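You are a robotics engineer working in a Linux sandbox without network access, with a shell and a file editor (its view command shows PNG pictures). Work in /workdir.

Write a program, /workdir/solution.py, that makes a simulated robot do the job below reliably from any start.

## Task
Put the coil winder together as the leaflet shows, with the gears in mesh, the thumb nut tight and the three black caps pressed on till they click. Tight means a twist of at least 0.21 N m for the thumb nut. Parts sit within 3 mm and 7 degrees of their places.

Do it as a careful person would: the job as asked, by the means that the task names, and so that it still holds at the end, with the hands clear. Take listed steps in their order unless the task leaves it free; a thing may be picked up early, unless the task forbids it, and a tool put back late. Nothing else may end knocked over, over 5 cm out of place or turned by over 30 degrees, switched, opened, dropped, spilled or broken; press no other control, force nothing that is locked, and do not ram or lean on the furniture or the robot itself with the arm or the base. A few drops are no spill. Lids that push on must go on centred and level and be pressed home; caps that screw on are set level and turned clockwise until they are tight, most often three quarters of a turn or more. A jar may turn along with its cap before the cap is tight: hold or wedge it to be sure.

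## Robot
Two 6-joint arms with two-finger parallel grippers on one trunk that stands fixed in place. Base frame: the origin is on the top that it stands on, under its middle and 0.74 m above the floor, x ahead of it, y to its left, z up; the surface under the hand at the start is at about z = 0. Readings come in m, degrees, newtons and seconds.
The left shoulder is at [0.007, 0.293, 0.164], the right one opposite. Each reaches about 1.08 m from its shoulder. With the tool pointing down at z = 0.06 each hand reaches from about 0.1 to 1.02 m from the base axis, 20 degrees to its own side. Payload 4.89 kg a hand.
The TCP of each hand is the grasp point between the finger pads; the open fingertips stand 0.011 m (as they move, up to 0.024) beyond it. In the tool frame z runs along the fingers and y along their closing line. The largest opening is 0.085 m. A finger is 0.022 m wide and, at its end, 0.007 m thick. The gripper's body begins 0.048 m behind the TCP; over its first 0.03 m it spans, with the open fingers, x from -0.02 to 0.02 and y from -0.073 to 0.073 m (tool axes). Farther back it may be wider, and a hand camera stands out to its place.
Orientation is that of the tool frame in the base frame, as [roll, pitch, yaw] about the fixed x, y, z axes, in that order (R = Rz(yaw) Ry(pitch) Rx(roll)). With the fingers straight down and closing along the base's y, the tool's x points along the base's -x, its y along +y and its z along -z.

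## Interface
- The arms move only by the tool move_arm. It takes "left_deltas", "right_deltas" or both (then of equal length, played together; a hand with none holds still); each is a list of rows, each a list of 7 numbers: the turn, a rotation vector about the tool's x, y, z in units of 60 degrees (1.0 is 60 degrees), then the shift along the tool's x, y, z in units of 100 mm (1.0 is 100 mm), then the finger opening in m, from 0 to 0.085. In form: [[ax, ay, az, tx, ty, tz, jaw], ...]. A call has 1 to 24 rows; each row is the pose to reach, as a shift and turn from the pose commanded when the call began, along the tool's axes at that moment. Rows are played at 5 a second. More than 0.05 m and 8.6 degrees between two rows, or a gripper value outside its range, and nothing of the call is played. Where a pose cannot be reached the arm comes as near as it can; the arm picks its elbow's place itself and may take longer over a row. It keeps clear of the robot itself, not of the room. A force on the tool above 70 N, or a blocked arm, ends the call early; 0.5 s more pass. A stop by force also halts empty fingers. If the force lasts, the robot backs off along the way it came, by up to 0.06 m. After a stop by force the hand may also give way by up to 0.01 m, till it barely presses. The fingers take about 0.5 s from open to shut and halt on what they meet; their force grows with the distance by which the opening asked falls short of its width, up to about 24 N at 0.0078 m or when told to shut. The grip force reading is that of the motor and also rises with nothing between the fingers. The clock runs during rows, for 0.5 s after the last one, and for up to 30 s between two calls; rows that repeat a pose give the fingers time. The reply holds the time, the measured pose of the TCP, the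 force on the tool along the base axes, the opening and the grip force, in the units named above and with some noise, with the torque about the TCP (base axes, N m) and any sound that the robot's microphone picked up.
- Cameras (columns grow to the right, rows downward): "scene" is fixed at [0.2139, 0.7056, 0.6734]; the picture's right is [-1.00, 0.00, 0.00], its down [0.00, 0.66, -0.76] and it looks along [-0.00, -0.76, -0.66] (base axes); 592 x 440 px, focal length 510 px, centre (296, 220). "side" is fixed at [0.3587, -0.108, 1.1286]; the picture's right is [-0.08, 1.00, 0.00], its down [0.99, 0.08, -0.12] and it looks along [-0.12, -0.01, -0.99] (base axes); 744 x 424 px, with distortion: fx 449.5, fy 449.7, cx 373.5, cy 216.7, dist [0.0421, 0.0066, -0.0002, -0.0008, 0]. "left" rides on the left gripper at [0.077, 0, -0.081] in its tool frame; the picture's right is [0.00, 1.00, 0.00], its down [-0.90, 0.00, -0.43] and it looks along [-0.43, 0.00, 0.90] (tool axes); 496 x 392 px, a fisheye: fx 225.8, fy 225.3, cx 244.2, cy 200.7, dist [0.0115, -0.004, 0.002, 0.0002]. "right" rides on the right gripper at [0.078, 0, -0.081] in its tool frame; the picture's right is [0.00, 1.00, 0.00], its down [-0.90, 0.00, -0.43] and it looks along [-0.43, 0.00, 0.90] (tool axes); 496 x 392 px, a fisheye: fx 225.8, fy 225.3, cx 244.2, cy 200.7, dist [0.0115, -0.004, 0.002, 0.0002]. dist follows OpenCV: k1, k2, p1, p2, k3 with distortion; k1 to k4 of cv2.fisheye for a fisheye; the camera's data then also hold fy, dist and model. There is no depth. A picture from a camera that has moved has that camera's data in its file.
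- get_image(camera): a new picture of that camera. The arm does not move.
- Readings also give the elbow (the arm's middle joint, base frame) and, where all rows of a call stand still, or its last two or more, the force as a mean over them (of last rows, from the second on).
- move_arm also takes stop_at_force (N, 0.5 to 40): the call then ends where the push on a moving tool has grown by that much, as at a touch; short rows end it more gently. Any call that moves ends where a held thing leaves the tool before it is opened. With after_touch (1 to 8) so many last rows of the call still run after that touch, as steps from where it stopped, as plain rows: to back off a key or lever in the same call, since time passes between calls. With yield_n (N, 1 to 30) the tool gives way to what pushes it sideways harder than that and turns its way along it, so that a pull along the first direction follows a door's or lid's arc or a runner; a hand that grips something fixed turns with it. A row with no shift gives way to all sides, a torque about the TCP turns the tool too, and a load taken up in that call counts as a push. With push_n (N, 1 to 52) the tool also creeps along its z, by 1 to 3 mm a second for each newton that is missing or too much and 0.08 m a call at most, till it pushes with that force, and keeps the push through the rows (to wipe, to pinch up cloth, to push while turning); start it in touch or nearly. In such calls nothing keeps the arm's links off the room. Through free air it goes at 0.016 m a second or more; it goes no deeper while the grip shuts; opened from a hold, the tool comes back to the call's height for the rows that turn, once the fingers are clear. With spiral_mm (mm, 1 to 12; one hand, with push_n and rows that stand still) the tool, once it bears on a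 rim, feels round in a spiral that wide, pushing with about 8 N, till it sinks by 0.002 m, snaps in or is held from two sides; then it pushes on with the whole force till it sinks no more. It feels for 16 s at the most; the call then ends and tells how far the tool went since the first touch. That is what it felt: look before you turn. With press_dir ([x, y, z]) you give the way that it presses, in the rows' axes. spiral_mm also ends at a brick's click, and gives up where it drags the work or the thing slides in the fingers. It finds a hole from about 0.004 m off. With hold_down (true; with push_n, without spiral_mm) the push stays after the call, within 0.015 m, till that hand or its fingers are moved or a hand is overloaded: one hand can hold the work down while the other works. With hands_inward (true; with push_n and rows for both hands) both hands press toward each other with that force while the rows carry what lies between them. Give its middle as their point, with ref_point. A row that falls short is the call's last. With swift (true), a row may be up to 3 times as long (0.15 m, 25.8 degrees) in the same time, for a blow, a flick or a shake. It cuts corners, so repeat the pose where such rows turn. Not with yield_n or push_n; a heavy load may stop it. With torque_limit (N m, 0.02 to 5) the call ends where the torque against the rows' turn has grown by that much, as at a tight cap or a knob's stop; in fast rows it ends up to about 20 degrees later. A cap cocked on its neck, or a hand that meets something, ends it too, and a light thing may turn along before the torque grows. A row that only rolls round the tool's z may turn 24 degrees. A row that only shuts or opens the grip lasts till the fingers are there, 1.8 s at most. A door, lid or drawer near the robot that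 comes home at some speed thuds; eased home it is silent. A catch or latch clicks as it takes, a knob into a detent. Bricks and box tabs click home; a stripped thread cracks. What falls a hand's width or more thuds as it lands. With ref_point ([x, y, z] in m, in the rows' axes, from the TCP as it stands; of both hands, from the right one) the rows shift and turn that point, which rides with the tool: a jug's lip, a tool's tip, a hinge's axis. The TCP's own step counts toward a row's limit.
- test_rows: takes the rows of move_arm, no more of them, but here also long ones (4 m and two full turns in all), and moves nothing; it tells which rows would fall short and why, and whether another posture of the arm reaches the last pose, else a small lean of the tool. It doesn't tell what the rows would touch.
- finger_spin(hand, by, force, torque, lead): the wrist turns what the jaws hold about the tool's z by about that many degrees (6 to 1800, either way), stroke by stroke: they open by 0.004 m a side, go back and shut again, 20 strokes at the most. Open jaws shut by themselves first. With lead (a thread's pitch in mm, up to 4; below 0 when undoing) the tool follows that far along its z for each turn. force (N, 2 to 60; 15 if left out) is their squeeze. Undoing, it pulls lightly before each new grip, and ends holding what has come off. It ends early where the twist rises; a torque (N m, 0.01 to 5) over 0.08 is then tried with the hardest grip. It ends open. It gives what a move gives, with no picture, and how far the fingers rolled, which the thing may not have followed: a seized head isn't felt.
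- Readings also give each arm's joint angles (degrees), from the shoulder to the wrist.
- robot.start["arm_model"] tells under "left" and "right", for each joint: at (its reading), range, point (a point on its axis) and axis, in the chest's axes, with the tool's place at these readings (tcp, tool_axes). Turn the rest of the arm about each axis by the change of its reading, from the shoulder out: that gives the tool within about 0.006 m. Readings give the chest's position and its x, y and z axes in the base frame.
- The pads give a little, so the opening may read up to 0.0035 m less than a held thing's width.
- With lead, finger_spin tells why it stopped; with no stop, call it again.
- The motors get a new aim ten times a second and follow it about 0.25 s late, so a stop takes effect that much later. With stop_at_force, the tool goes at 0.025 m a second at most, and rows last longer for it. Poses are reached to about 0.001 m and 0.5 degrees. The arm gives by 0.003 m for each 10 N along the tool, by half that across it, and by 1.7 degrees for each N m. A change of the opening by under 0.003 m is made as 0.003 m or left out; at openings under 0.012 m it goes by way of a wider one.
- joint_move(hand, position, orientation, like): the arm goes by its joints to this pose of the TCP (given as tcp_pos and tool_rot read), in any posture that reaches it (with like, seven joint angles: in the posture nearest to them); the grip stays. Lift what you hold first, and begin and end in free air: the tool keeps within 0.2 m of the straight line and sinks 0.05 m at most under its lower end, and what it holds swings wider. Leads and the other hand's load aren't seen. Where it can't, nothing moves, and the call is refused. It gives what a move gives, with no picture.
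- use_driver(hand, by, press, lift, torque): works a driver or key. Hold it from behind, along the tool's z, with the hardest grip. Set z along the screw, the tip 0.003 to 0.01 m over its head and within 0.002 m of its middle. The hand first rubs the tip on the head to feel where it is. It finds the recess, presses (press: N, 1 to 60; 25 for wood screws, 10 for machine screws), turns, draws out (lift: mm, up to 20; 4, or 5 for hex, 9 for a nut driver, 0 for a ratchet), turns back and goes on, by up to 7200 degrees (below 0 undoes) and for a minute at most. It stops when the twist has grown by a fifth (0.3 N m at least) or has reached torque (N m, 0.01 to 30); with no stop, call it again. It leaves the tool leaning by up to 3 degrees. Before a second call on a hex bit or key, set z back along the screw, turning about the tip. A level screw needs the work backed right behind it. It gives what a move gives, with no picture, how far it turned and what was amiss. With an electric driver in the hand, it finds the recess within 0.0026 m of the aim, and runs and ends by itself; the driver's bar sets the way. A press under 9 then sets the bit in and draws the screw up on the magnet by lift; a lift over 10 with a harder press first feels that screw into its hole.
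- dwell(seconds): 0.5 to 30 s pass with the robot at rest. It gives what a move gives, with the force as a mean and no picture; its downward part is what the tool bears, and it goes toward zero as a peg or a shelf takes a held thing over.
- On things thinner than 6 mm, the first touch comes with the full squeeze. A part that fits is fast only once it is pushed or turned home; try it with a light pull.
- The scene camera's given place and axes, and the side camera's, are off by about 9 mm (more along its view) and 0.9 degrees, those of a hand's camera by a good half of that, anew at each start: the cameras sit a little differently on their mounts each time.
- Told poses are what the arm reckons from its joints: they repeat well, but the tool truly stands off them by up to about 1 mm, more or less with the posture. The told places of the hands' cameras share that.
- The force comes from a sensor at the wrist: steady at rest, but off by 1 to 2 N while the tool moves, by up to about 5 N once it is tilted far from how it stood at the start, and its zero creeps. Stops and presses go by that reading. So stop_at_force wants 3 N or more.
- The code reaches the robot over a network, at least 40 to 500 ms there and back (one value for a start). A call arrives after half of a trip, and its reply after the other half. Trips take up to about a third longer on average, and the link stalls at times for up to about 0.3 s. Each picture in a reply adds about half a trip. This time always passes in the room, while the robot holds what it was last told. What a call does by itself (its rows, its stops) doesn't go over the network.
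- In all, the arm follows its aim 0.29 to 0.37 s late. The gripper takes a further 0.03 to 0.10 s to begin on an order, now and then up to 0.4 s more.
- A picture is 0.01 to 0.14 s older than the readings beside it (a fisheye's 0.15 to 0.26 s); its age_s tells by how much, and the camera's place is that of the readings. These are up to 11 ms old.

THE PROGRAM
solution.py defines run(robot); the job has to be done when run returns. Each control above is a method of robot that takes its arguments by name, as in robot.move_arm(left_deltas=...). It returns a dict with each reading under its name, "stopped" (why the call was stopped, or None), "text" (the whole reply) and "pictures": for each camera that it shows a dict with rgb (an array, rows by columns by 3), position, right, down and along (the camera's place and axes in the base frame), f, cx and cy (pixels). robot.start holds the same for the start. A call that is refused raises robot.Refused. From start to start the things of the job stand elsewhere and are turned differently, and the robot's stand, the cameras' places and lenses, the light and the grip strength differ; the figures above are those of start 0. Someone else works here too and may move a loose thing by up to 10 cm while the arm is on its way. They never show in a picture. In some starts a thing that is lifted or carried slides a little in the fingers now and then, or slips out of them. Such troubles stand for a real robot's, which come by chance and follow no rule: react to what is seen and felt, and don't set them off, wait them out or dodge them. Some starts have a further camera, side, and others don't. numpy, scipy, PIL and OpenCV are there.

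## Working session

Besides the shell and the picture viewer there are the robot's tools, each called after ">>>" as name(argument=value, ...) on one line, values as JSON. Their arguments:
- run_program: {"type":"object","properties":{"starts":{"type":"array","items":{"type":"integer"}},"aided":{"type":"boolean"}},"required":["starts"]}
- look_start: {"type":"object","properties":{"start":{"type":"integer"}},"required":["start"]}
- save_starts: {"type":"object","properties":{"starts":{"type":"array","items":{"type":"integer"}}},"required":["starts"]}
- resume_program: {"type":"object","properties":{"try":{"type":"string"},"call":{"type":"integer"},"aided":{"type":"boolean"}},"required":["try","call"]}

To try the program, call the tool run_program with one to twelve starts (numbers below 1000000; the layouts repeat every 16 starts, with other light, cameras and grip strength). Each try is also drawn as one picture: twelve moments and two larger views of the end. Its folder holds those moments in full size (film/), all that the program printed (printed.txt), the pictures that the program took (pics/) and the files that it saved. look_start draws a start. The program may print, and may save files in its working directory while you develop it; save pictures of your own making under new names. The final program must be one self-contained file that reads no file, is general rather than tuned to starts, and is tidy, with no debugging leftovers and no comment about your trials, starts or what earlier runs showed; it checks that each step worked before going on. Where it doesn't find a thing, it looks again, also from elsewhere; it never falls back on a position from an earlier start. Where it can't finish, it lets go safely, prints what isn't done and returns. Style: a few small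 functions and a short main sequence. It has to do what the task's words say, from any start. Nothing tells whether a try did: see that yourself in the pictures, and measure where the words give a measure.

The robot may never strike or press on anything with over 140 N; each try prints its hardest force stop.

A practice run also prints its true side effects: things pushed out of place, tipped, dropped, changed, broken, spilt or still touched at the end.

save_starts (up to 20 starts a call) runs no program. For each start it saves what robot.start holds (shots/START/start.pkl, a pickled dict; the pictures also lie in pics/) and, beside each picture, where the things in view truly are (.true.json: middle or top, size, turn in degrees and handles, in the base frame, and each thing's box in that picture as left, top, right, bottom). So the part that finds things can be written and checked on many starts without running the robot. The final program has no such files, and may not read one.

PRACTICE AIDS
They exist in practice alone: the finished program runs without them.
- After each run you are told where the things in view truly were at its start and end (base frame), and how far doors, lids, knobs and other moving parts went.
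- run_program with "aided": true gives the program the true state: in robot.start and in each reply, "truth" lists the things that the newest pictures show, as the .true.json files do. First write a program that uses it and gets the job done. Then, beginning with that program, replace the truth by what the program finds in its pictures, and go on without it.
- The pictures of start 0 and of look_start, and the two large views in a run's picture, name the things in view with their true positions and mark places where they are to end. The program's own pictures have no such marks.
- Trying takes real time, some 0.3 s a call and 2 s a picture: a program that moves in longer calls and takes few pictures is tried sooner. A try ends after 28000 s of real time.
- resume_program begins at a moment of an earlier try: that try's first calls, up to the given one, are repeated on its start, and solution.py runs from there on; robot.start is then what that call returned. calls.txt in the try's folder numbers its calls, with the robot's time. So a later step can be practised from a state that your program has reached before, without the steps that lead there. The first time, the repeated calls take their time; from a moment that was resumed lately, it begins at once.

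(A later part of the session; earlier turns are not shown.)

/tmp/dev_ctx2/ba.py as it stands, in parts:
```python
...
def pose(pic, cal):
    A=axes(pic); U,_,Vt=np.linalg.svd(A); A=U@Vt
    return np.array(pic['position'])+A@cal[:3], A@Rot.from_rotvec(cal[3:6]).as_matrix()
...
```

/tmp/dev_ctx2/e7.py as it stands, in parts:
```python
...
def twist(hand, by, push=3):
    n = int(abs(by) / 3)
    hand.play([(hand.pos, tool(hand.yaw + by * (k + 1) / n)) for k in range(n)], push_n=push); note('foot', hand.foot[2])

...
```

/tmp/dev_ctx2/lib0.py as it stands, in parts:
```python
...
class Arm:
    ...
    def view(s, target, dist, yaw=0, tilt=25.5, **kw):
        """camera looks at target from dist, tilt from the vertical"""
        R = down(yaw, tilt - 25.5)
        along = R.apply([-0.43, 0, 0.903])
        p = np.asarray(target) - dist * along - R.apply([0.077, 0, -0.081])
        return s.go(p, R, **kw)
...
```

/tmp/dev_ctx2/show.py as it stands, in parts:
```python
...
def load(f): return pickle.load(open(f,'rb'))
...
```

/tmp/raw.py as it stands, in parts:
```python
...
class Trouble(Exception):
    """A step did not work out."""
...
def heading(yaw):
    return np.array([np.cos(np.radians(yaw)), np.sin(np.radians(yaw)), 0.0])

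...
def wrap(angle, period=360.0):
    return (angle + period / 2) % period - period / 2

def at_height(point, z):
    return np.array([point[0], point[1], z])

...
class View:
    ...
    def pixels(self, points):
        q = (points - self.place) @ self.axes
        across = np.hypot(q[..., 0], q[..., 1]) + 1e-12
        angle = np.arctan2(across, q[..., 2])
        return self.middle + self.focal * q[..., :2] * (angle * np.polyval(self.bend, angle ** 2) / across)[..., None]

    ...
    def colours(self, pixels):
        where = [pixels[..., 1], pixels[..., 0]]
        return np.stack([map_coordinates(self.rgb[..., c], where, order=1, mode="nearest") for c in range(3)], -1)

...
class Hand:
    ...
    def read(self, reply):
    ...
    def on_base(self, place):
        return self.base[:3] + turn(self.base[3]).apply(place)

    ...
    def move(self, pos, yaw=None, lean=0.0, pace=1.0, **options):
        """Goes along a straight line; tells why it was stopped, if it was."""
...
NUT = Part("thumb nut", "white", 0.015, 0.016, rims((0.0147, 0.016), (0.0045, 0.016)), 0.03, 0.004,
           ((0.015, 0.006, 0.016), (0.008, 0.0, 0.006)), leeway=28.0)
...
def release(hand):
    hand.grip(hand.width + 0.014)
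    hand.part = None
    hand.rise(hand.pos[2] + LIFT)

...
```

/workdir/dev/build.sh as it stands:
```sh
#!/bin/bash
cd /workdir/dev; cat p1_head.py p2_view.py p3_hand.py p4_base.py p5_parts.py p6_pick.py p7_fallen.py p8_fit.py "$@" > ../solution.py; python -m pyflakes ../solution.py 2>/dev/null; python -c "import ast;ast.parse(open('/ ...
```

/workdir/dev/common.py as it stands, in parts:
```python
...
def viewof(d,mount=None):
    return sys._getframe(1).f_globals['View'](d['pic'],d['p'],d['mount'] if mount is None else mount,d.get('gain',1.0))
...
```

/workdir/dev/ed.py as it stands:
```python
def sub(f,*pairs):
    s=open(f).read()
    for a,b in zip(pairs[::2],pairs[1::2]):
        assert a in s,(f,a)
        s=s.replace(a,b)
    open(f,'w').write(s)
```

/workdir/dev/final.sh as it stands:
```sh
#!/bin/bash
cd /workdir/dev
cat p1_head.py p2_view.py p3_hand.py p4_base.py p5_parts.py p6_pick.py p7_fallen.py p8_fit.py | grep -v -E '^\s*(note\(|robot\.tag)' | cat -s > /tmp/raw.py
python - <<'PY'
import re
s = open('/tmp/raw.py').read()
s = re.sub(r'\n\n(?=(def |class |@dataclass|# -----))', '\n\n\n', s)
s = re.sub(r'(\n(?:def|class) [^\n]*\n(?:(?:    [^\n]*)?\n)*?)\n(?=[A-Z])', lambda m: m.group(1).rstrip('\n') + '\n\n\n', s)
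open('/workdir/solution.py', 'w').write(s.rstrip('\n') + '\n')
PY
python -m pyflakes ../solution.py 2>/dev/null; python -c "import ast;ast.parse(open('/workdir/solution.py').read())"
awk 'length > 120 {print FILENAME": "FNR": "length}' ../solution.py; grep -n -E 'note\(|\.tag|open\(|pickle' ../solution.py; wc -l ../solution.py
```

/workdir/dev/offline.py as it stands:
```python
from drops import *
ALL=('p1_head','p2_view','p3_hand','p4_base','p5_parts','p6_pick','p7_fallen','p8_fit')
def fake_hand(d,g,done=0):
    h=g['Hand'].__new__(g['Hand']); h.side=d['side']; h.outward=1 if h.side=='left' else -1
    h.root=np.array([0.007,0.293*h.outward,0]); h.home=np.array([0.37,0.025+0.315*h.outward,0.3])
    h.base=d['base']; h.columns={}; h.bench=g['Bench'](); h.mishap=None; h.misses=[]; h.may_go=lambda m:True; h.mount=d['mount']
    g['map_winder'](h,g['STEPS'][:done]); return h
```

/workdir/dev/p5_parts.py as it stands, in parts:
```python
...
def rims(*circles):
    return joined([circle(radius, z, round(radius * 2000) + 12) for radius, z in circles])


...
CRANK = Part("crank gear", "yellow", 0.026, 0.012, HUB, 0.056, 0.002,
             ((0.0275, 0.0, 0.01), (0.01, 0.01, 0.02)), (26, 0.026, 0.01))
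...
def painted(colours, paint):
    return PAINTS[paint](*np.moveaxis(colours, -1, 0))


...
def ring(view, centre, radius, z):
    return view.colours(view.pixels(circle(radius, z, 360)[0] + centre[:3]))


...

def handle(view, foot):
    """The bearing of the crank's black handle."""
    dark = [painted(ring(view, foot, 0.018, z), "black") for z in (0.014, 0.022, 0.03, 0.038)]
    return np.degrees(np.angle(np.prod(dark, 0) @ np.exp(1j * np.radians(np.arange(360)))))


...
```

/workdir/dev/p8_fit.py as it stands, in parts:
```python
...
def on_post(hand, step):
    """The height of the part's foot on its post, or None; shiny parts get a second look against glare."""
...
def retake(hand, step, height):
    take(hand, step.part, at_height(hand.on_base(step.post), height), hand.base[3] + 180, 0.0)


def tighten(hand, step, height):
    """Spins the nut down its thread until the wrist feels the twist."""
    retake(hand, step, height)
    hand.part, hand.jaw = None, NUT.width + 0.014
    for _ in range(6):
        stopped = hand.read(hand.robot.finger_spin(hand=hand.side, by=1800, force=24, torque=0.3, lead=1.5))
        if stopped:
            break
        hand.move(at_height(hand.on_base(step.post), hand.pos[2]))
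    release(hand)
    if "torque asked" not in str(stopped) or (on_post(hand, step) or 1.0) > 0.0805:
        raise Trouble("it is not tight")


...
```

View /workdir/v/crank.png

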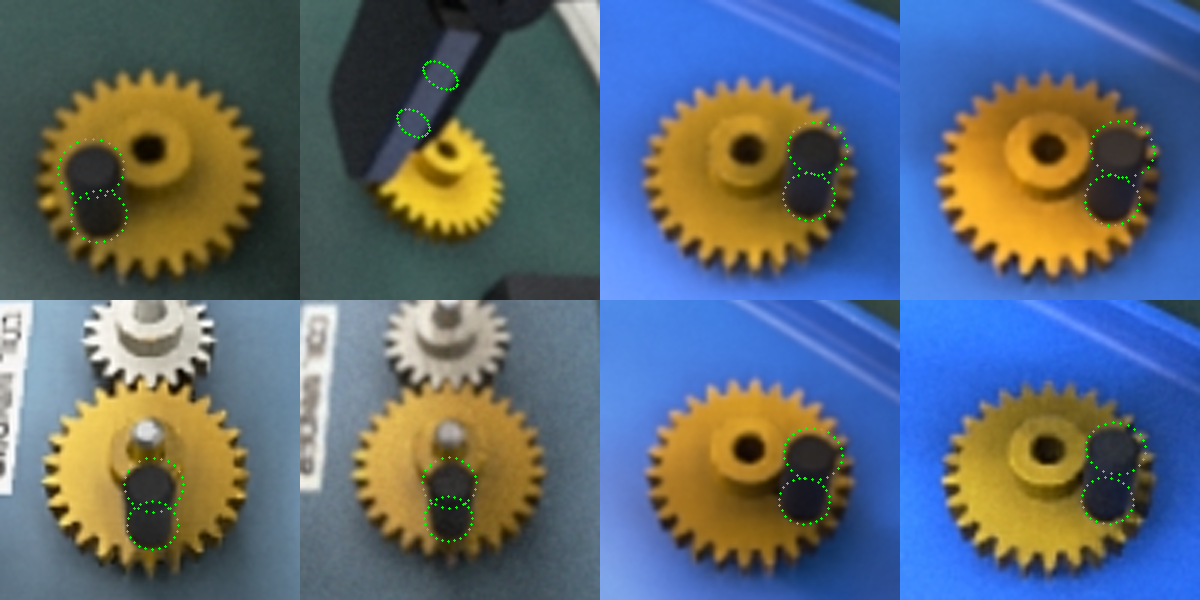

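```bash
cd /workdir/dev; python - <<'EOF'
from ed import sub
sub('p5_parts.py',
'''def handle(view, foot):
    """The bearing of the crank's black handle."""
    dark = [painted(ring(view, foot, 0.018, z), "black") for z in (0.014, 0.022, 0.03, 0.038)]
    return np.degrees(np.angle(np.prod(dark, 0) @ np.exp(1j * np.radians(np.arange(360)))))
''',
'''def handle(view, pose):
    """The bearing of the crank's black handle, which stands in line with a tooth."""
    shape = pose[:3] + rims(*product((0.003, 0.005), (0.012, 0.02, 0.028, 0.036)))[0]
    return min(pose[3] + np.linspace(0, 360, CRANK.lobes[0], endpoint=False),
               key=lambda yaw: view.colours(view.pixels(shape + 0.018 * heading(yaw)))[:, :2].mean())
''')
EOF
cat > t72.py <<'EOF'
from offline import *
use(*ALL)
rows=pickle.load(open('crank_rows.pkl','rb'))
errs=[(round(wrap(handle(viewof(d),pose)-t['yaw']),1),f) for f,d,t,pose in rows]
print(len(errs),[e for e in errs if abs(e[0])>1.5])
EOF
python t72.py
```

```text
74 [(np.float64(-14.0), '021_start2/389.pkl'), (np.float64(-28.6), '021_start2/470.pkl')]
```

```bash
cd /workdir/runs; for r in 034_start303 034_start309 034_start314; do grep -E "finger_spin" $r/log.txt | cut -c1-520; echo; done; for r in 034*; do echo "$r $(grep -c -E 'click|snap' $r/log.txt) $(grep -E 'finger_spin' $r/log.txt | tail -1 | grep -o -E 'stopped.*' | cut -c1-200)"; done; grep -E "click|snap" 034_start309/log.txt | cut -c1-330; tail -5 034_start309/printed.txt | cut -c1-400
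```

```text
258 l 486s tighten<fit finger_spin{'by': 1800, 'force': 24, 'torque': 0.3, 'lead': 1.5} p=[326.5 127.8 109.2] y=-179.9 t=0.5 F=[0.0, 0.4, 0.2] Tz=0.01 w=44.4 g=0.0 fingers rolled: 1170.0 strokes: 7
260 l 551s tighten<fit finger_spin{'by': 1800, 'force': 24, 'torque': 0.3, 'lead': 1.5} p=[325.8 127.7 106.2] y=-179.7 t=0.6 F=[0.8, 0.0, 0.0] Tz=0.01 w=44.4 g=0.1 fingers rolled: 900.0 strokes: 6
262 l 590s tighten<fit finger_spin{'by': 1800, 'force': 24, 'torque': 0.3, 'lead': 1.5} p=[326.7 127.6 105.1] y=-41.8 t=0.2 F=[0.3, -0.3, 0.3] Tz=0.01 w=44.8 g=0.0 fingers rolled: 261.0 strokes: 4 stopped: the twist at the wrist rose to the torque asked for

204 l 429s tighten<fit finger_spin{'by': 1800, 'force': 24, 'torque': 0.3, 'lead': 1.5} p=[327.   28.3 109. ] y=170.6 t=0.7 F=[0.5, -0.1, 0.2] Tz=0.01 w=44.7 g=0.1 fingers rolled: 1180.0 strokes: 7
206 l 496s tighten<fit finger_spin{'by': 1800, 'force': 24, 'torque': 0.3, 'lead': 1.5} p=[327.1  28.8 105.7] y=171.0 t=0.6 F=[0.3, -0.1, -0.3] Tz=0.0 w=44.7 g=0.0 fingers rolled: 900.0 strokes: 6
208 l 536s tighten<fit finger_spin{'by': 1800, 'force': 24, 'torque': 0.3, 'lead': 1.5} p=[326.9  28.4 104.8] y=-21.1 t=0.5 F=[-0.7, -0.1, 0.3] Tz=-0.01 w=45.5 g=0.1 fingers rolled: 243.0 strokes: 4 stopped: the twist at the wrist rose to the torque asked for

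282 l 481s tighten<fit finger_spin{'by': 1800, 'force': 24, 'torque': 0.3, 'lead': 1.5} p=[275.5 176.5 107.9] y=-169.7 t=0.9 F=[-0.5, -0.1, -0.5] Tz=0.04 w=44.0 g=0.0 fingers rolled: 1160.0 strokes: 7
284 l 544s tighten<fit finger_spin{'by': 1800, 'force': 24, 'torque': 0.3, 'lead': 1.5} p=[276.8 177.9 103.9] y=179.8 t=0.4 F=[-0.3, 0.7, 0.1] Tz=0.03 w=44.0 g=0.1 fingers rolled: 910.0 strokes: 6
286 l 581s tighten<fit finger_spin{'by': 1800, 'force': 24, 'torque': 0.3, 'lead': 1.5} p=[275.9 177.8 102.2] y=-11.5 t=0.2 F=[-1.4, 0.6, -0.1] Tz=-0.01 w=44.0 g=0.0 fingers rolled: 224.0 strokes: 4 stopped: the twist at the wrist rose to the torque asked for

034_start303 3 stopped: the twist at the wrist rose to the torque asked for
034_start307 3 stopped: the twist at the wrist rose to the torque asked for
034_start308 3 stopped: the twist at the wrist rose to the torque asked for
034_start309 3 stopped: the twist at the wrist rose to the torque asked for
034_start310 3 stopped: the twist at the wrist rose to the torque asked for
034_start311 3 stopped: the twist at the wrist rose to the torque asked for
034_start312 3 stopped: the twist at the wrist rose to the torque asked for
034_start313 3 stopped: the twist at the wrist rose to the torque asked for
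034_start314 3 stopped: the twist at the wrist rose to the torque asked for
034_start315 3 stopped: the twist at the wrist rose to the torque asked for
373 r 828s press<fit {'push_n': 30} p=[305.4 -33.9  87.7] y=90.1 t=0.2 F=[-5.9, -5.4, 30.2] Tz=0.0 w=0.0 g=17.9 heard: snap
402 r 883s press<fit {'push_n': 30} p=[ 327.9 -116.4   74.6] y=90.0 t=0.1 F=[-4.2, -3.4, 31.1] Tz=0.0 w=0.0 g=18.2 heard: snap
431 r 933s press<fit {'push_n': 15} p=[ 327.3 -160.9   74.8] y=90.1 t=0.2 F=[-3.9, -2.2, 15.2] Tz=0.0 w=0.0 g=18.2 heard: snap
```

```bash
cd /workdir; grep -n finger_spin runs/034_start309/calls.txt | cut -c1-150; grep -n finger_spin runs/034_start314/calls.txt | cut -c1-150; cat > solution.py <<'EOF'
def run(robot):
    def rows(angle, jaw):
        return [[0, 0, angle / 60, 0, 0, 0, jaw]] * 3
    def show(tag, r):
        t = [x for x in robot.get_image(camera="left").get("truth") or [] if x["name"] == "thumb nut"]
        print(tag, r["left_tool_rot"][2], "Tz", r["left_ft_torque"][2], "w", r["left_gripper_width"], "g", r["left_gripper_force"], t and (t[0]["yaw"], t[0]["centre"][2]))
    show("start", robot.dwell(seconds=1))
    robot.move_arm(left_deltas=rows(0, 0.0))
    show("shut", robot.dwell(seconds=1))
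    for k in range(8):
        show(k, robot.move_arm(left_deltas=rows(1.5, 0.0)))
    robot.move_arm(left_deltas=rows(0, 0.05))
EOF
```

```text
204:204 429.4 s finger_spin
206:206 496.4 s finger_spin
208:208 535.8 s finger_spin
282:282 480.9 s finger_spin
284:284 544.5 s finger_spin
286:286 581.4 s finger_spin
```

>>> resume_program(try="034_start309", call=208, aided=true)

```text
start 309: the program ran to its end; ended at 558 s after 22 calls; force stops 0; side effects: none; picture: runs/035_start309/film.png
truly, at the start (base frame, m): brake pad middle [0.222, 0.274, 0.008], turned -63.0 degrees; brake pad middle [0.397, 0.26, 0.008], turned -63.0 degrees; wire spool middle [0.354, 0.334, 0.024], turned -63.0 degrees; pressure plate middle [0.33, 0.227, 0.008], turned -63.0 degrees; guide pulley middle [0.263, 0.193, 0.011], turned -63.0 degrees; chuck pinion middle [0.409, -0.308, 0.022], turned -91.0 degrees; idler gear middle [0.412, -0.398, 0.014], turned -91.0 degrees; crank gear middle [0.547, -0.391, 0.023], turned -91.0 degrees; winding mandrel middle [0.441, -0.166, 0.032], turned -56.0 degrees; thumb nut middle [0.285, 0.305, 0.012], turned -63.0 degrees; push cap middle [0.479, -0.305, 0.011], turned -91.0 degrees; push cap middle [0.473, -0.36, 0.011], turned -91.0 degrees; push cap middle [0.544, -0.306, 0.011], turned -91.0 degrees; leaflet middle [0.642, 0.003, 0.133], turned -84.0 degrees; mandrel holder middle [0.441, -0.166, 0.009], turned -56.0 degrees; small carton middle [0.707, 0.36, 0.045], turned -84.0 degrees
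truly, at the end (base frame, m): brake pad middle [0.327, 0.028, 0.018], turned 74.0 degrees; brake pad middle [0.327, 0.028, 0.065], turned 44.0 degrees; wire spool middle [0.327, 0.028, 0.042], turned 44.0 degrees; pressure plate middle [0.327, 0.028, 0.073], turned 62.0 degrees; guide pulley middle [0.263, 0.193, 0.011], turned -63.0 degrees; chuck pinion middle [0.409, -0.308, 0.022], turned -91.0 degrees; idler gear middle [0.412, -0.398, 0.014], turned -91.0 degrees; crank gear middle [0.547, -0.391, 0.023], turned -91.0 degrees; winding mandrel middle [0.441, -0.166, 0.032], turned -56.0 degrees; thumb nut middle [0.327, 0.028, 0.085], turned -75.0 degrees; push cap middle [0.479, -0.305, 0.011], turned -91.0 degrees; push cap middle [0.473, -0.36, 0.011], turned -91.0 degrees; push cap middle [0.544, -0.306, 0.011], turned -91.0 degrees; mandrel holder middle [0.441, -0.166, 0.009], turned -56.0 degrees; spool parts tray middle [0.31, 0.267, 0.008], turned -63.0 degrees; leaflet middle [0.642, 0.003, 0.133], turned -84.0 degrees
start 158.9 Tz -0.01 w 0.0455 g 0.1 (-67.0, 0.085)
shut 158.9 Tz -0.09 w 0.0293 g 28.3 (-67.0, 0.085)
0 157.7 Tz 0.16 w 0.0287 g 27.9 (-68.0, 0.085)
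1 156.1 Tz 0.24 w 0.0287 g 27.3 (-68.0, 0.085)
2 154.7 Tz 0.22 w 0.0293 g 27.6 (-70.0, 0.085)
3 152.9 Tz 0.12 w 0.0293 g 27.9 (-71.0, 0.085)
4 151.7 Tz 0.27 w 0.0293 g 27.9 (-72.0, 0.085)
5 150.1 Tz 0.26 w 0.0293 g 28.0 (-73.0, 0.085)
6 148.7 Tz 0.08 w 0.0293 g 27.8 (-74.0, 0.085)
7 147.2 Tz 0.23 w 0.0293 g 28.2 (-75.0, 0.085)
```

```bash
cd /workdir; cat > solution.py <<'EOF'
def run(robot):
    def rows(angle, jaw, n=3):
        return [[0, 0, angle / 60 * (k + 1) / n, 0, 0, 0, jaw] for k in range(n)]
    def show(tag, r):
        t = [x for x in robot.get_image(camera="left").get("truth") or [] if x["name"] == "thumb nut"]
        print(tag, r["left_tool_rot"][2], "Tz", r["left_ft_torque"][2], "g", r["left_gripper_force"], t and (t[0]["yaw"], t[0]["centre"][2]), str(r["stopped"])[:70])
    show("start", robot.dwell(seconds=1))
    for limit in (0.15, 0.21, 0.25, 0.3, 0.35, 0.4, 0.45, 0.5):
        robot.move_arm(left_deltas=rows(0, 0.0, 5))
        show("shut", robot.dwell(seconds=1))
        show(limit, robot.move_arm(left_deltas=rows(12, 0.0, 24), torque_limit=limit))
        robot.move_arm(left_deltas=rows(0, 0.04))
EOF
```

```text
(no output)
```

>>> resume_program(try="034_start309", call=208, aided=true)

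```text
start 309: the program ran to its end; ended at 638 s after 50 calls; force stops 0; side effects: none; picture: runs/036_start309/film.png
truly, at the start (base frame, m): brake pad middle [0.222, 0.274, 0.008], turned -63.0 degrees; brake pad middle [0.397, 0.26, 0.008], turned -63.0 degrees; wire spool middle [0.354, 0.334, 0.024], turned -63.0 degrees; pressure plate middle [0.33, 0.227, 0.008], turned -63.0 degrees; guide pulley middle [0.263, 0.193, 0.011], turned -63.0 degrees; chuck pinion middle [0.409, -0.308, 0.022], turned -91.0 degrees; idler gear middle [0.412, -0.398, 0.014], turned -91.0 degrees; crank gear middle [0.547, -0.391, 0.023], turned -91.0 degrees; winding mandrel middle [0.441, -0.166, 0.032], turned -56.0 degrees; thumb nut middle [0.285, 0.305, 0.012], turned -63.0 degrees; push cap middle [0.479, -0.305, 0.011], turned -91.0 degrees; push cap middle [0.473, -0.36, 0.011], turned -91.0 degrees; push cap middle [0.544, -0.306, 0.011], turned -91.0 degrees; leaflet middle [0.642, 0.003, 0.133], turned -84.0 degrees; mandrel holder middle [0.441, -0.166, 0.009], turned -56.0 degrees; small carton middle [0.707, 0.36, 0.045], turned -84.0 degrees
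truly, at the end (base frame, m): brake pad middle [0.327, 0.028, 0.065], turned 44.0 degrees; wire spool middle [0.327, 0.028, 0.042], turned 44.0 degrees; pressure plate middle [0.327, 0.028, 0.073], turned 62.0 degrees; guide pulley middle [0.263, 0.193, 0.011], turned -63.0 degrees; chuck pinion middle [0.409, -0.308, 0.022], turned -91.0 degrees; idler gear middle [0.412, -0.398, 0.014], turned -91.0 degrees; crank gear middle [0.547, -0.391, 0.023], turned -91.0 degrees; winding mandrel middle [0.441, -0.166, 0.032], turned -56.0 degrees; thumb nut middle [0.327, 0.028, 0.085], turned -79.0 degrees; push cap middle [0.479, -0.305, 0.011], turned -91.0 degrees; push cap middle [0.473, -0.36, 0.011], turned -91.0 degrees; push cap middle [0.544, -0.306, 0.011], turned -91.0 degrees; mandrel holder middle [0.441, -0.166, 0.009], turned -56.0 degrees; spool parts tray middle [0.31, 0.267, 0.008], turned -63.0 degrees; leaflet middle [0.642, 0.003, 0.133], turned -84.0 degrees; gear tray middle [0.483, -0.36, 0.008], turned -91.0 degrees
start 158.9 Tz -0.01 g 0.1 (-67.0, 0.085) None
shut 158.9 Tz -0.05 g 28.1 (-67.0, 0.085) None
0.15 158.3 Tz -0.03 g 27.8 (-67.0, 0.085) stopped in row 3 (left hand): the torque grew by the amount asked; the
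shut 158.3 Tz 0.07 g 27.3 (-67.0, 0.085) None
0.21 152.8 Tz -0.06 g 28.1 (-72.0, 0.085) stopped in row 13 (left hand): the torque grew by the amount asked; th
shut 153.3 Tz -0.1 g 28.1 (-72.0, 0.085) None
0.25 147.7 Tz -0.01 g 27.7 (-75.0, 0.085) stopped in row 13 (left hand): the torque grew by the amount asked; th
shut 148.1 Tz 0.16 g 28.2 (-75.0, 0.085) None
0.3 136.3 Tz 0.3 g 27.6 (-76.0, 0.085) None
shut 135.7 Tz 0.12 g 27.3 (-76.0, 0.085) None
0.35 124.0 Tz 0.09 g 26.9 (-76.0, 0.085) None
shut 123.7 Tz -0.03 g 27.3 (-76.0, 0.085) None
0.4 117.1 Tz -0.15 g 28.1 (-76.0, 0.085) stopped in row 16 (left hand): the torque grew by the amount asked; th
shut 117.4 Tz -0.01 g 28.1 (-76.0, 0.085) None
0.45 106.0 Tz 0.3 g 27.4 (-79.0, 0.085) None
shut 105.5 Tz 0.02 g 27.7 (-79.0, 0.085) None
0.5 93.9 Tz 0.13 g 27.6 (-79.0, 0.085) None
```

```bash
cd /workdir; cat > solution.py <<'EOF'
def run(robot):
    def rows(angle, jaw, n=3):
        return [[0, 0, angle / 60 * (k + 1) / n, 0, 0, 0, jaw] for k in range(n)]
    def show(r):
        t = [x for x in robot.get_image(camera="left").get("truth") or [] if x["name"] == "thumb nut"]
        print(f'{r["left_tool_rot"][2]:.0f}/{t[0]["yaw"]:.0f}:{r["left_ft_torque"][2]}', "CRACK" * ("crack" in r["text"]), end=" ")
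    robot.move_arm(left_deltas=rows(0, 0.0, 5))
    show(robot.dwell(seconds=1))
    for k in range(60):
        show(robot.move_arm(left_deltas=rows(0.8 if k < 20 else 2.0, 0.0, 4)))
    robot.move_arm(left_deltas=rows(0, 0.04))
EOF
```

```text
(no output)
```

>>> resume_program(try="034_start314", call=286, aided=true)

```text
start 314: the program ran to its end; ended at 691 s after 124 calls; force stops 0; side effects: none; picture: runs/037_start314/film.png
truly, at the start (base frame, m): brake pad middle [0.204, 0.423, 0.008], turned -76.0 degrees; brake pad middle [0.372, 0.374, 0.008], turned -76.0 degrees; wire spool middle [0.346, 0.455, 0.024], turned -76.0 degrees; pressure plate middle [0.299, 0.355, 0.008], turned -76.0 degrees; guide pulley middle [0.226, 0.336, 0.011], turned -76.0 degrees; chuck pinion middle [0.139, -0.184, 0.022], turned -93.0 degrees; idler gear middle [0.138, -0.274, 0.014], turned -93.0 degrees; crank gear middle [0.274, -0.272, 0.023], turned -93.0 degrees; winding mandrel middle [0.38, -0.08, 0.032], turned -96.0 degrees; thumb nut middle [0.272, 0.441, 0.012], turned -76.0 degrees; push cap middle [0.209, -0.183, 0.011], turned -93.0 degrees; push cap middle [0.201, -0.238, 0.011], turned -93.0 degrees; push cap middle [0.274, -0.187, 0.011], turned -93.0 degrees; leaflet middle [0.579, 0.048, 0.133], turned -93.0 degrees; mandrel holder middle [0.38, -0.08, 0.009], turned -96.0 degrees; large unit middle [0.352, 0.935, 0.047], turned -30.0 degrees
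truly, at the end (base frame, m): brake pad middle [0.277, 0.178, 0.065], turned 75.0 degrees; brake pad middle [0.278, 0.178, 0.018], turned 21.0 degrees; wire spool middle [0.277, 0.178, 0.041], turned 10.0 degrees; pressure plate middle [0.277, 0.178, 0.073], turned 58.0 degrees; guide pulley middle [0.226, 0.336, 0.011], turned -76.0 degrees; chuck pinion middle [0.139, -0.184, 0.022], turned -93.0 degrees; idler gear middle [0.138, -0.274, 0.014], turned -93.0 degrees; crank gear middle [0.274, -0.272, 0.023], turned -93.0 degrees; winding mandrel middle [0.38, -0.08, 0.032], turned -96.0 degrees; thumb nut middle [0.277, 0.178, 0.085], turned -111.0 degrees; push cap middle [0.209, -0.183, 0.011], turned -93.0 degrees; push cap middle [0.201, -0.238, 0.011], turned -93.0 degrees; push cap middle [0.274, -0.187, 0.011], turned -93.0 degrees; spool parts tray middle [0.288, 0.398, 0.008], turned -76.0 degrees; mandrel holder middle [0.38, -0.08, 0.009], turned -96.0 degrees; leaflet middle [0.579, 0.048, 0.133], turned -93.0 degrees
168/-87:0.11  168/-88:0.02  167/-88:-0.07  166/-89:0.19  165/-90:0.02  164/-90:0.07  164/-91:0.35  163/-91:0.2  162/-92:0.17  162/-92:0.2  161/-92:0.47  160/-92:0.03  159/-92:0.49  159/-93:0.57  158/-93:0.35  157/-93:0.6  156/-93:0.5  155/-93:0.5  155/-93:0.22  154/-93:0.4  153/-93:0.24  151/-93:0.45  149/-94:0.37  147/-94:0.4  145/-94:0.09  143/-94:0.29  141/-94:0.16  139/-94:0.11  137/-94:0.19  134/-94:0.08  133/-94:0.25  131/-94:0.33  129/-94:0.28  127/-96:-0.01  125/-98:0.27  123/-100:0.41  121/-102:0.2  119/-102:0.53  117/-105:0.18  115/-106:0.41  113/-109:0.16  111/-111:0.2  109/-111:0.62  107/-111:0.55  105/-111:0.45  103/-111:0.41  101/-111:0.26  99/-111:0.35  97/-111:0.2  95/-111:0.26  93/-111:0.17  91/-111:0.09  88/-111:0.08  87/-111:0.15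  85/-111:0.3  83/-111:0.43  81/-111:0.55  79/-111:0.64  77/-111:0.55  75/-111:0.49  73/-111:0.45
```

```bash
cd /workdir; grep -n finger_spin runs/034_start315/calls.txt | cut -c1-150; grep finger_spin runs/034_start315/log.txt | cut -c1-260 | tail -1; cat > solution.py <<'EOF'
def run(robot):
    def nut():
        return [x for x in robot.get_image(camera="left").get("truth") or [] if x["name"] == "thumb nut"][0]
    print(nut())
    for torque in (0.3, 0.3, 0.36, 0.36, 0.42, 0.42, 0.6):
        r = robot.finger_spin(hand="left", by=120, force=24, torque=torque, lead=1.5)
        print(torque, r["time_s"], nut()["yaw"], r["left_tcp_pos"], [l for l in r["text"].split("\n") if l.startswith(("fingers", "strokes", "stopped", "heard"))])
EOF
```

```text
211:211 435.4 s finger_spin
213:213 500.8 s finger_spin
215:215 537.7 s finger_spin
215 l 538s tighten<fit finger_spin{'by': 1800, 'force': 24, 'torque': 0.3, 'lead': 1.5} p=[326.9 128.1 102.9] y=-57.3 t=0.2 F=[-0.2, 0.6, 0.2] Tz=0.01 w=44.4 g=0.2 fingers rolled: 211.0 strokes: 4 stopped: the twist at the wrist rose to the torque asked for
```

>>> resume_program(try="034_start315", call=215, aided=true)

```text
start 315: the program ran to its end; ended at 674 s after 15 calls; force stops 0; side effects: none; picture: runs/038_start315/film.png
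truly, at the start (base frame, m): brake pad middle [0.2, 0.368, 0.008], turned -75.0 degrees; brake pad middle [0.368, 0.318, 0.008], turned -75.0 degrees; wire spool middle [0.342, 0.399, 0.024], turned -75.0 degrees; pressure plate middle [0.295, 0.299, 0.008], turned -75.0 degrees; guide pulley middle [0.222, 0.281, 0.011], turned -75.0 degrees; chuck pinion middle [0.41, -0.206, 0.022], turned -112.0 degrees; idler gear middle [0.381, -0.291, 0.014], turned -112.0 degrees; crank gear middle [0.51, -0.333, 0.023], turned -112.0 degrees; winding mandrel middle [0.443, -0.015, 0.032], turned -56.0 degrees; thumb nut middle [0.268, 0.385, 0.012], turned -75.0 degrees; push cap middle [0.477, -0.228, 0.011], turned -112.0 degrees; push cap middle [0.452, -0.277, 0.011], turned -112.0 degrees; push cap middle [0.537, -0.253, 0.011], turned -112.0 degrees; small carton middle [0.707, 0.46, 0.045], turned -84.0 degrees; leaflet middle [0.634, 0.139, 0.133], turned -84.0 degrees; mandrel holder middle [0.443, -0.015, 0.009], turned -56.0 degrees
truly, at the end (base frame, m): brake pad middle [0.327, 0.128, 0.066], turned 158.0 degrees; brake pad middle [0.327, 0.128, 0.018], turned 31.0 degrees; wire spool middle [0.327, 0.128, 0.042], turned 17.0 degrees; pressure plate middle [0.327, 0.128, 0.073], turned 43.0 degrees; guide pulley middle [0.222, 0.281, 0.011], turned -76.0 degrees; chuck pinion middle [0.41, -0.206, 0.022], turned -112.0 degrees; idler gear middle [0.381, -0.291, 0.014], turned -112.0 degrees; crank gear middle [0.51, -0.333, 0.023], turned -112.0 degrees; winding mandrel middle [0.443, -0.015, 0.032], turned -56.0 degrees; thumb nut middle [0.327, 0.128, 0.085], turned 171.0 degrees; push cap middle [0.477, -0.228, 0.011], turned -112.0 degrees; push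 cap middle [0.452, -0.277, 0.011], turned -112.0 degrees; push cap middle [0.537, -0.253, 0.011], turned -112.0 degrees; mandrel holder middle [0.443, -0.015, 0.009], turned -56.0 degrees; spool parts tray middle [0.284, 0.343, 0.008], turned -76.0 degrees; leaflet middle [0.634, 0.139, 0.133], turned -84.0 degrees
{'name': 'thumb nut', 'centre': [0.327, 0.128, 0.085], 'size': [0.03, 0.03, 0.016], 'yaw': -165.0, 'tilt': 0, 'foot_top_z': [0.077, 0.093]}
0.3 550.8 -171.0 [0.3268, 0.1283, 0.1025] ['fingers rolled: 0.0', 'strokes: 2', 'stopped: the twist at the wrist rose to the torque asked for']
0.3 563.9 -173.0 [0.3269, 0.1283, 0.1023] ['fingers rolled: 0.0', 'strokes: 2', 'stopped: the twist at the wrist rose to the torque asked for']
0.36 591.0 -179.0 [0.3269, 0.1281, 0.1017] ['fingers rolled: 120.0', 'strokes: 4']
0.36 609.6 -178.0 [0.327, 0.1278, 0.101] ['fingers rolled: 120.0', 'strokes: 3']
0.42 636.7 173.0 [0.3269, 0.1282, 0.1005] ['fingers rolled: 120.0', 'strokes: 4']
0.42 655.0 171.0 [0.327, 0.1277, 0.1005] ['fingers rolled: 120.0', 'strokes: 3']
0.6 673.1 171.0 [0.3272, 0.1273, 0.1008] ['fingers rolled: 120.0', 'strokes: 3']
```

```bash
cd /workdir/runs; cat 0[123]*/log.txt | grep -E "finger_spin" | grep -o -E "stopped.*" | cut -c1-110 | sed -E 's/[0-9.]+/N/g' | sort | uniq -c; for r in 0[23]*; do [ -f $r/log.txt ] && awk '/^# STEP/{p=$3} /grip<close_on/ && p=="thumb" {match($0,/g=[0-9.]+/); g=substr($0,RSTART+2,RLENGTH-2)} END{if(g) print g}' $r/log.txt; done | sort -n | tr '\n' ' '; echo; for r in 034*; do grep finger_spin $r/log.txt | sed -E 's/.*p=\[ *[0-9.-]+ +[0-9.-]+ +([0-9.]+) *\].*rolled: ([0-9]+).*/\1:\2/' | tr '\n' ' '; echo -n "| "; done
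```

```text
     58 stopped: the twist at the wrist rose to the torque asked for
21.7 21.8 22.4 22.7 23.1 23.2 23.3 23.6 23.7 24.5 25.8 27.3 28.7 28.7 29.1 31.2 32.0 32.4 33.7 34.1 34.6 34.9 35.2 35.7 36.0 39.8 40.3 41.6 42.9 43.3 43.4 43.8 44.8 
109.2:1170 106.2:900 105.1:261 | 107.8:1170 104.:900 101.2:345 | 108.6:1170 104.8:900 103.3:200 | 109.:1180 105.7:900 104.8:243 | 108.4:1180 103.6:900 102.3:205 | 111.3:1170 107.5:900 106.4:258 | 108.8:1170 104.8:900 102.8:296 | 109.:1170 105.8:900 104.1:272 | 107.9:1160 103.9:910 102.2:224 | 109.2:1170 104.8:900 102.9:211 | 
```

```bash
cd /workdir/dev; python - <<'EOF'
from ed import sub
sub('p8_fit.py',
'''def tighten(hand, step, height):
    """Spins the nut down its thread until the wrist feels the twist."""
    retake(hand, step, height)
    hand.part, hand.jaw = None, NUT.width + 0.014
    for _ in range(6):
        stopped = hand.read(hand.robot.finger_spin(hand=hand.side, by=1800, force=24, torque=0.3, lead=1.5))
        if stopped:
            break
        hand.move(at_height(hand.on_base(step.post), hand.pos[2]))
    release(hand)
    if "torque asked" not in str(stopped) or (on_post(hand, step) or 1.0) > 0.0805:
        raise Trouble("it is not tight")
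''',
'''def spin(hand, step, by, torque):
    """Turns the nut clockwise; tells whether the twist rose to this torque."""
    hand.move(at_height(hand.on_base(step.post), hand.pos[2]))
    stopped = hand.read(hand.robot.finger_spin(hand=hand.side, by=by, force=24, torque=torque, lead=1.5))
    if stopped and "torque asked" not in stopped:
        raise Trouble(stopped)
    return bool(stopped)


def tighten(hand, step, height):
    """Spins the nut down its thread until the wrist feels the twist, nips it up and feels the twist once more."""
    retake(hand, step, height)
    hand.part, hand.jaw = None, NUT.width + 0.014
    tight = any(spin(hand, step, 1800, 0.28) for _ in range(5))
    tight = tight and (spin(hand, step, 240, 0.4) or spin(hand, step, 120, 0.28))
    release(hand)
    if not tight or (on_post(hand, step) or 1.0) > 0.0805:
        raise Trouble("it is not tight")
''')
EOF
./final.sh; ./build.sh spy.py
```

```text
1307 ../solution.py
```

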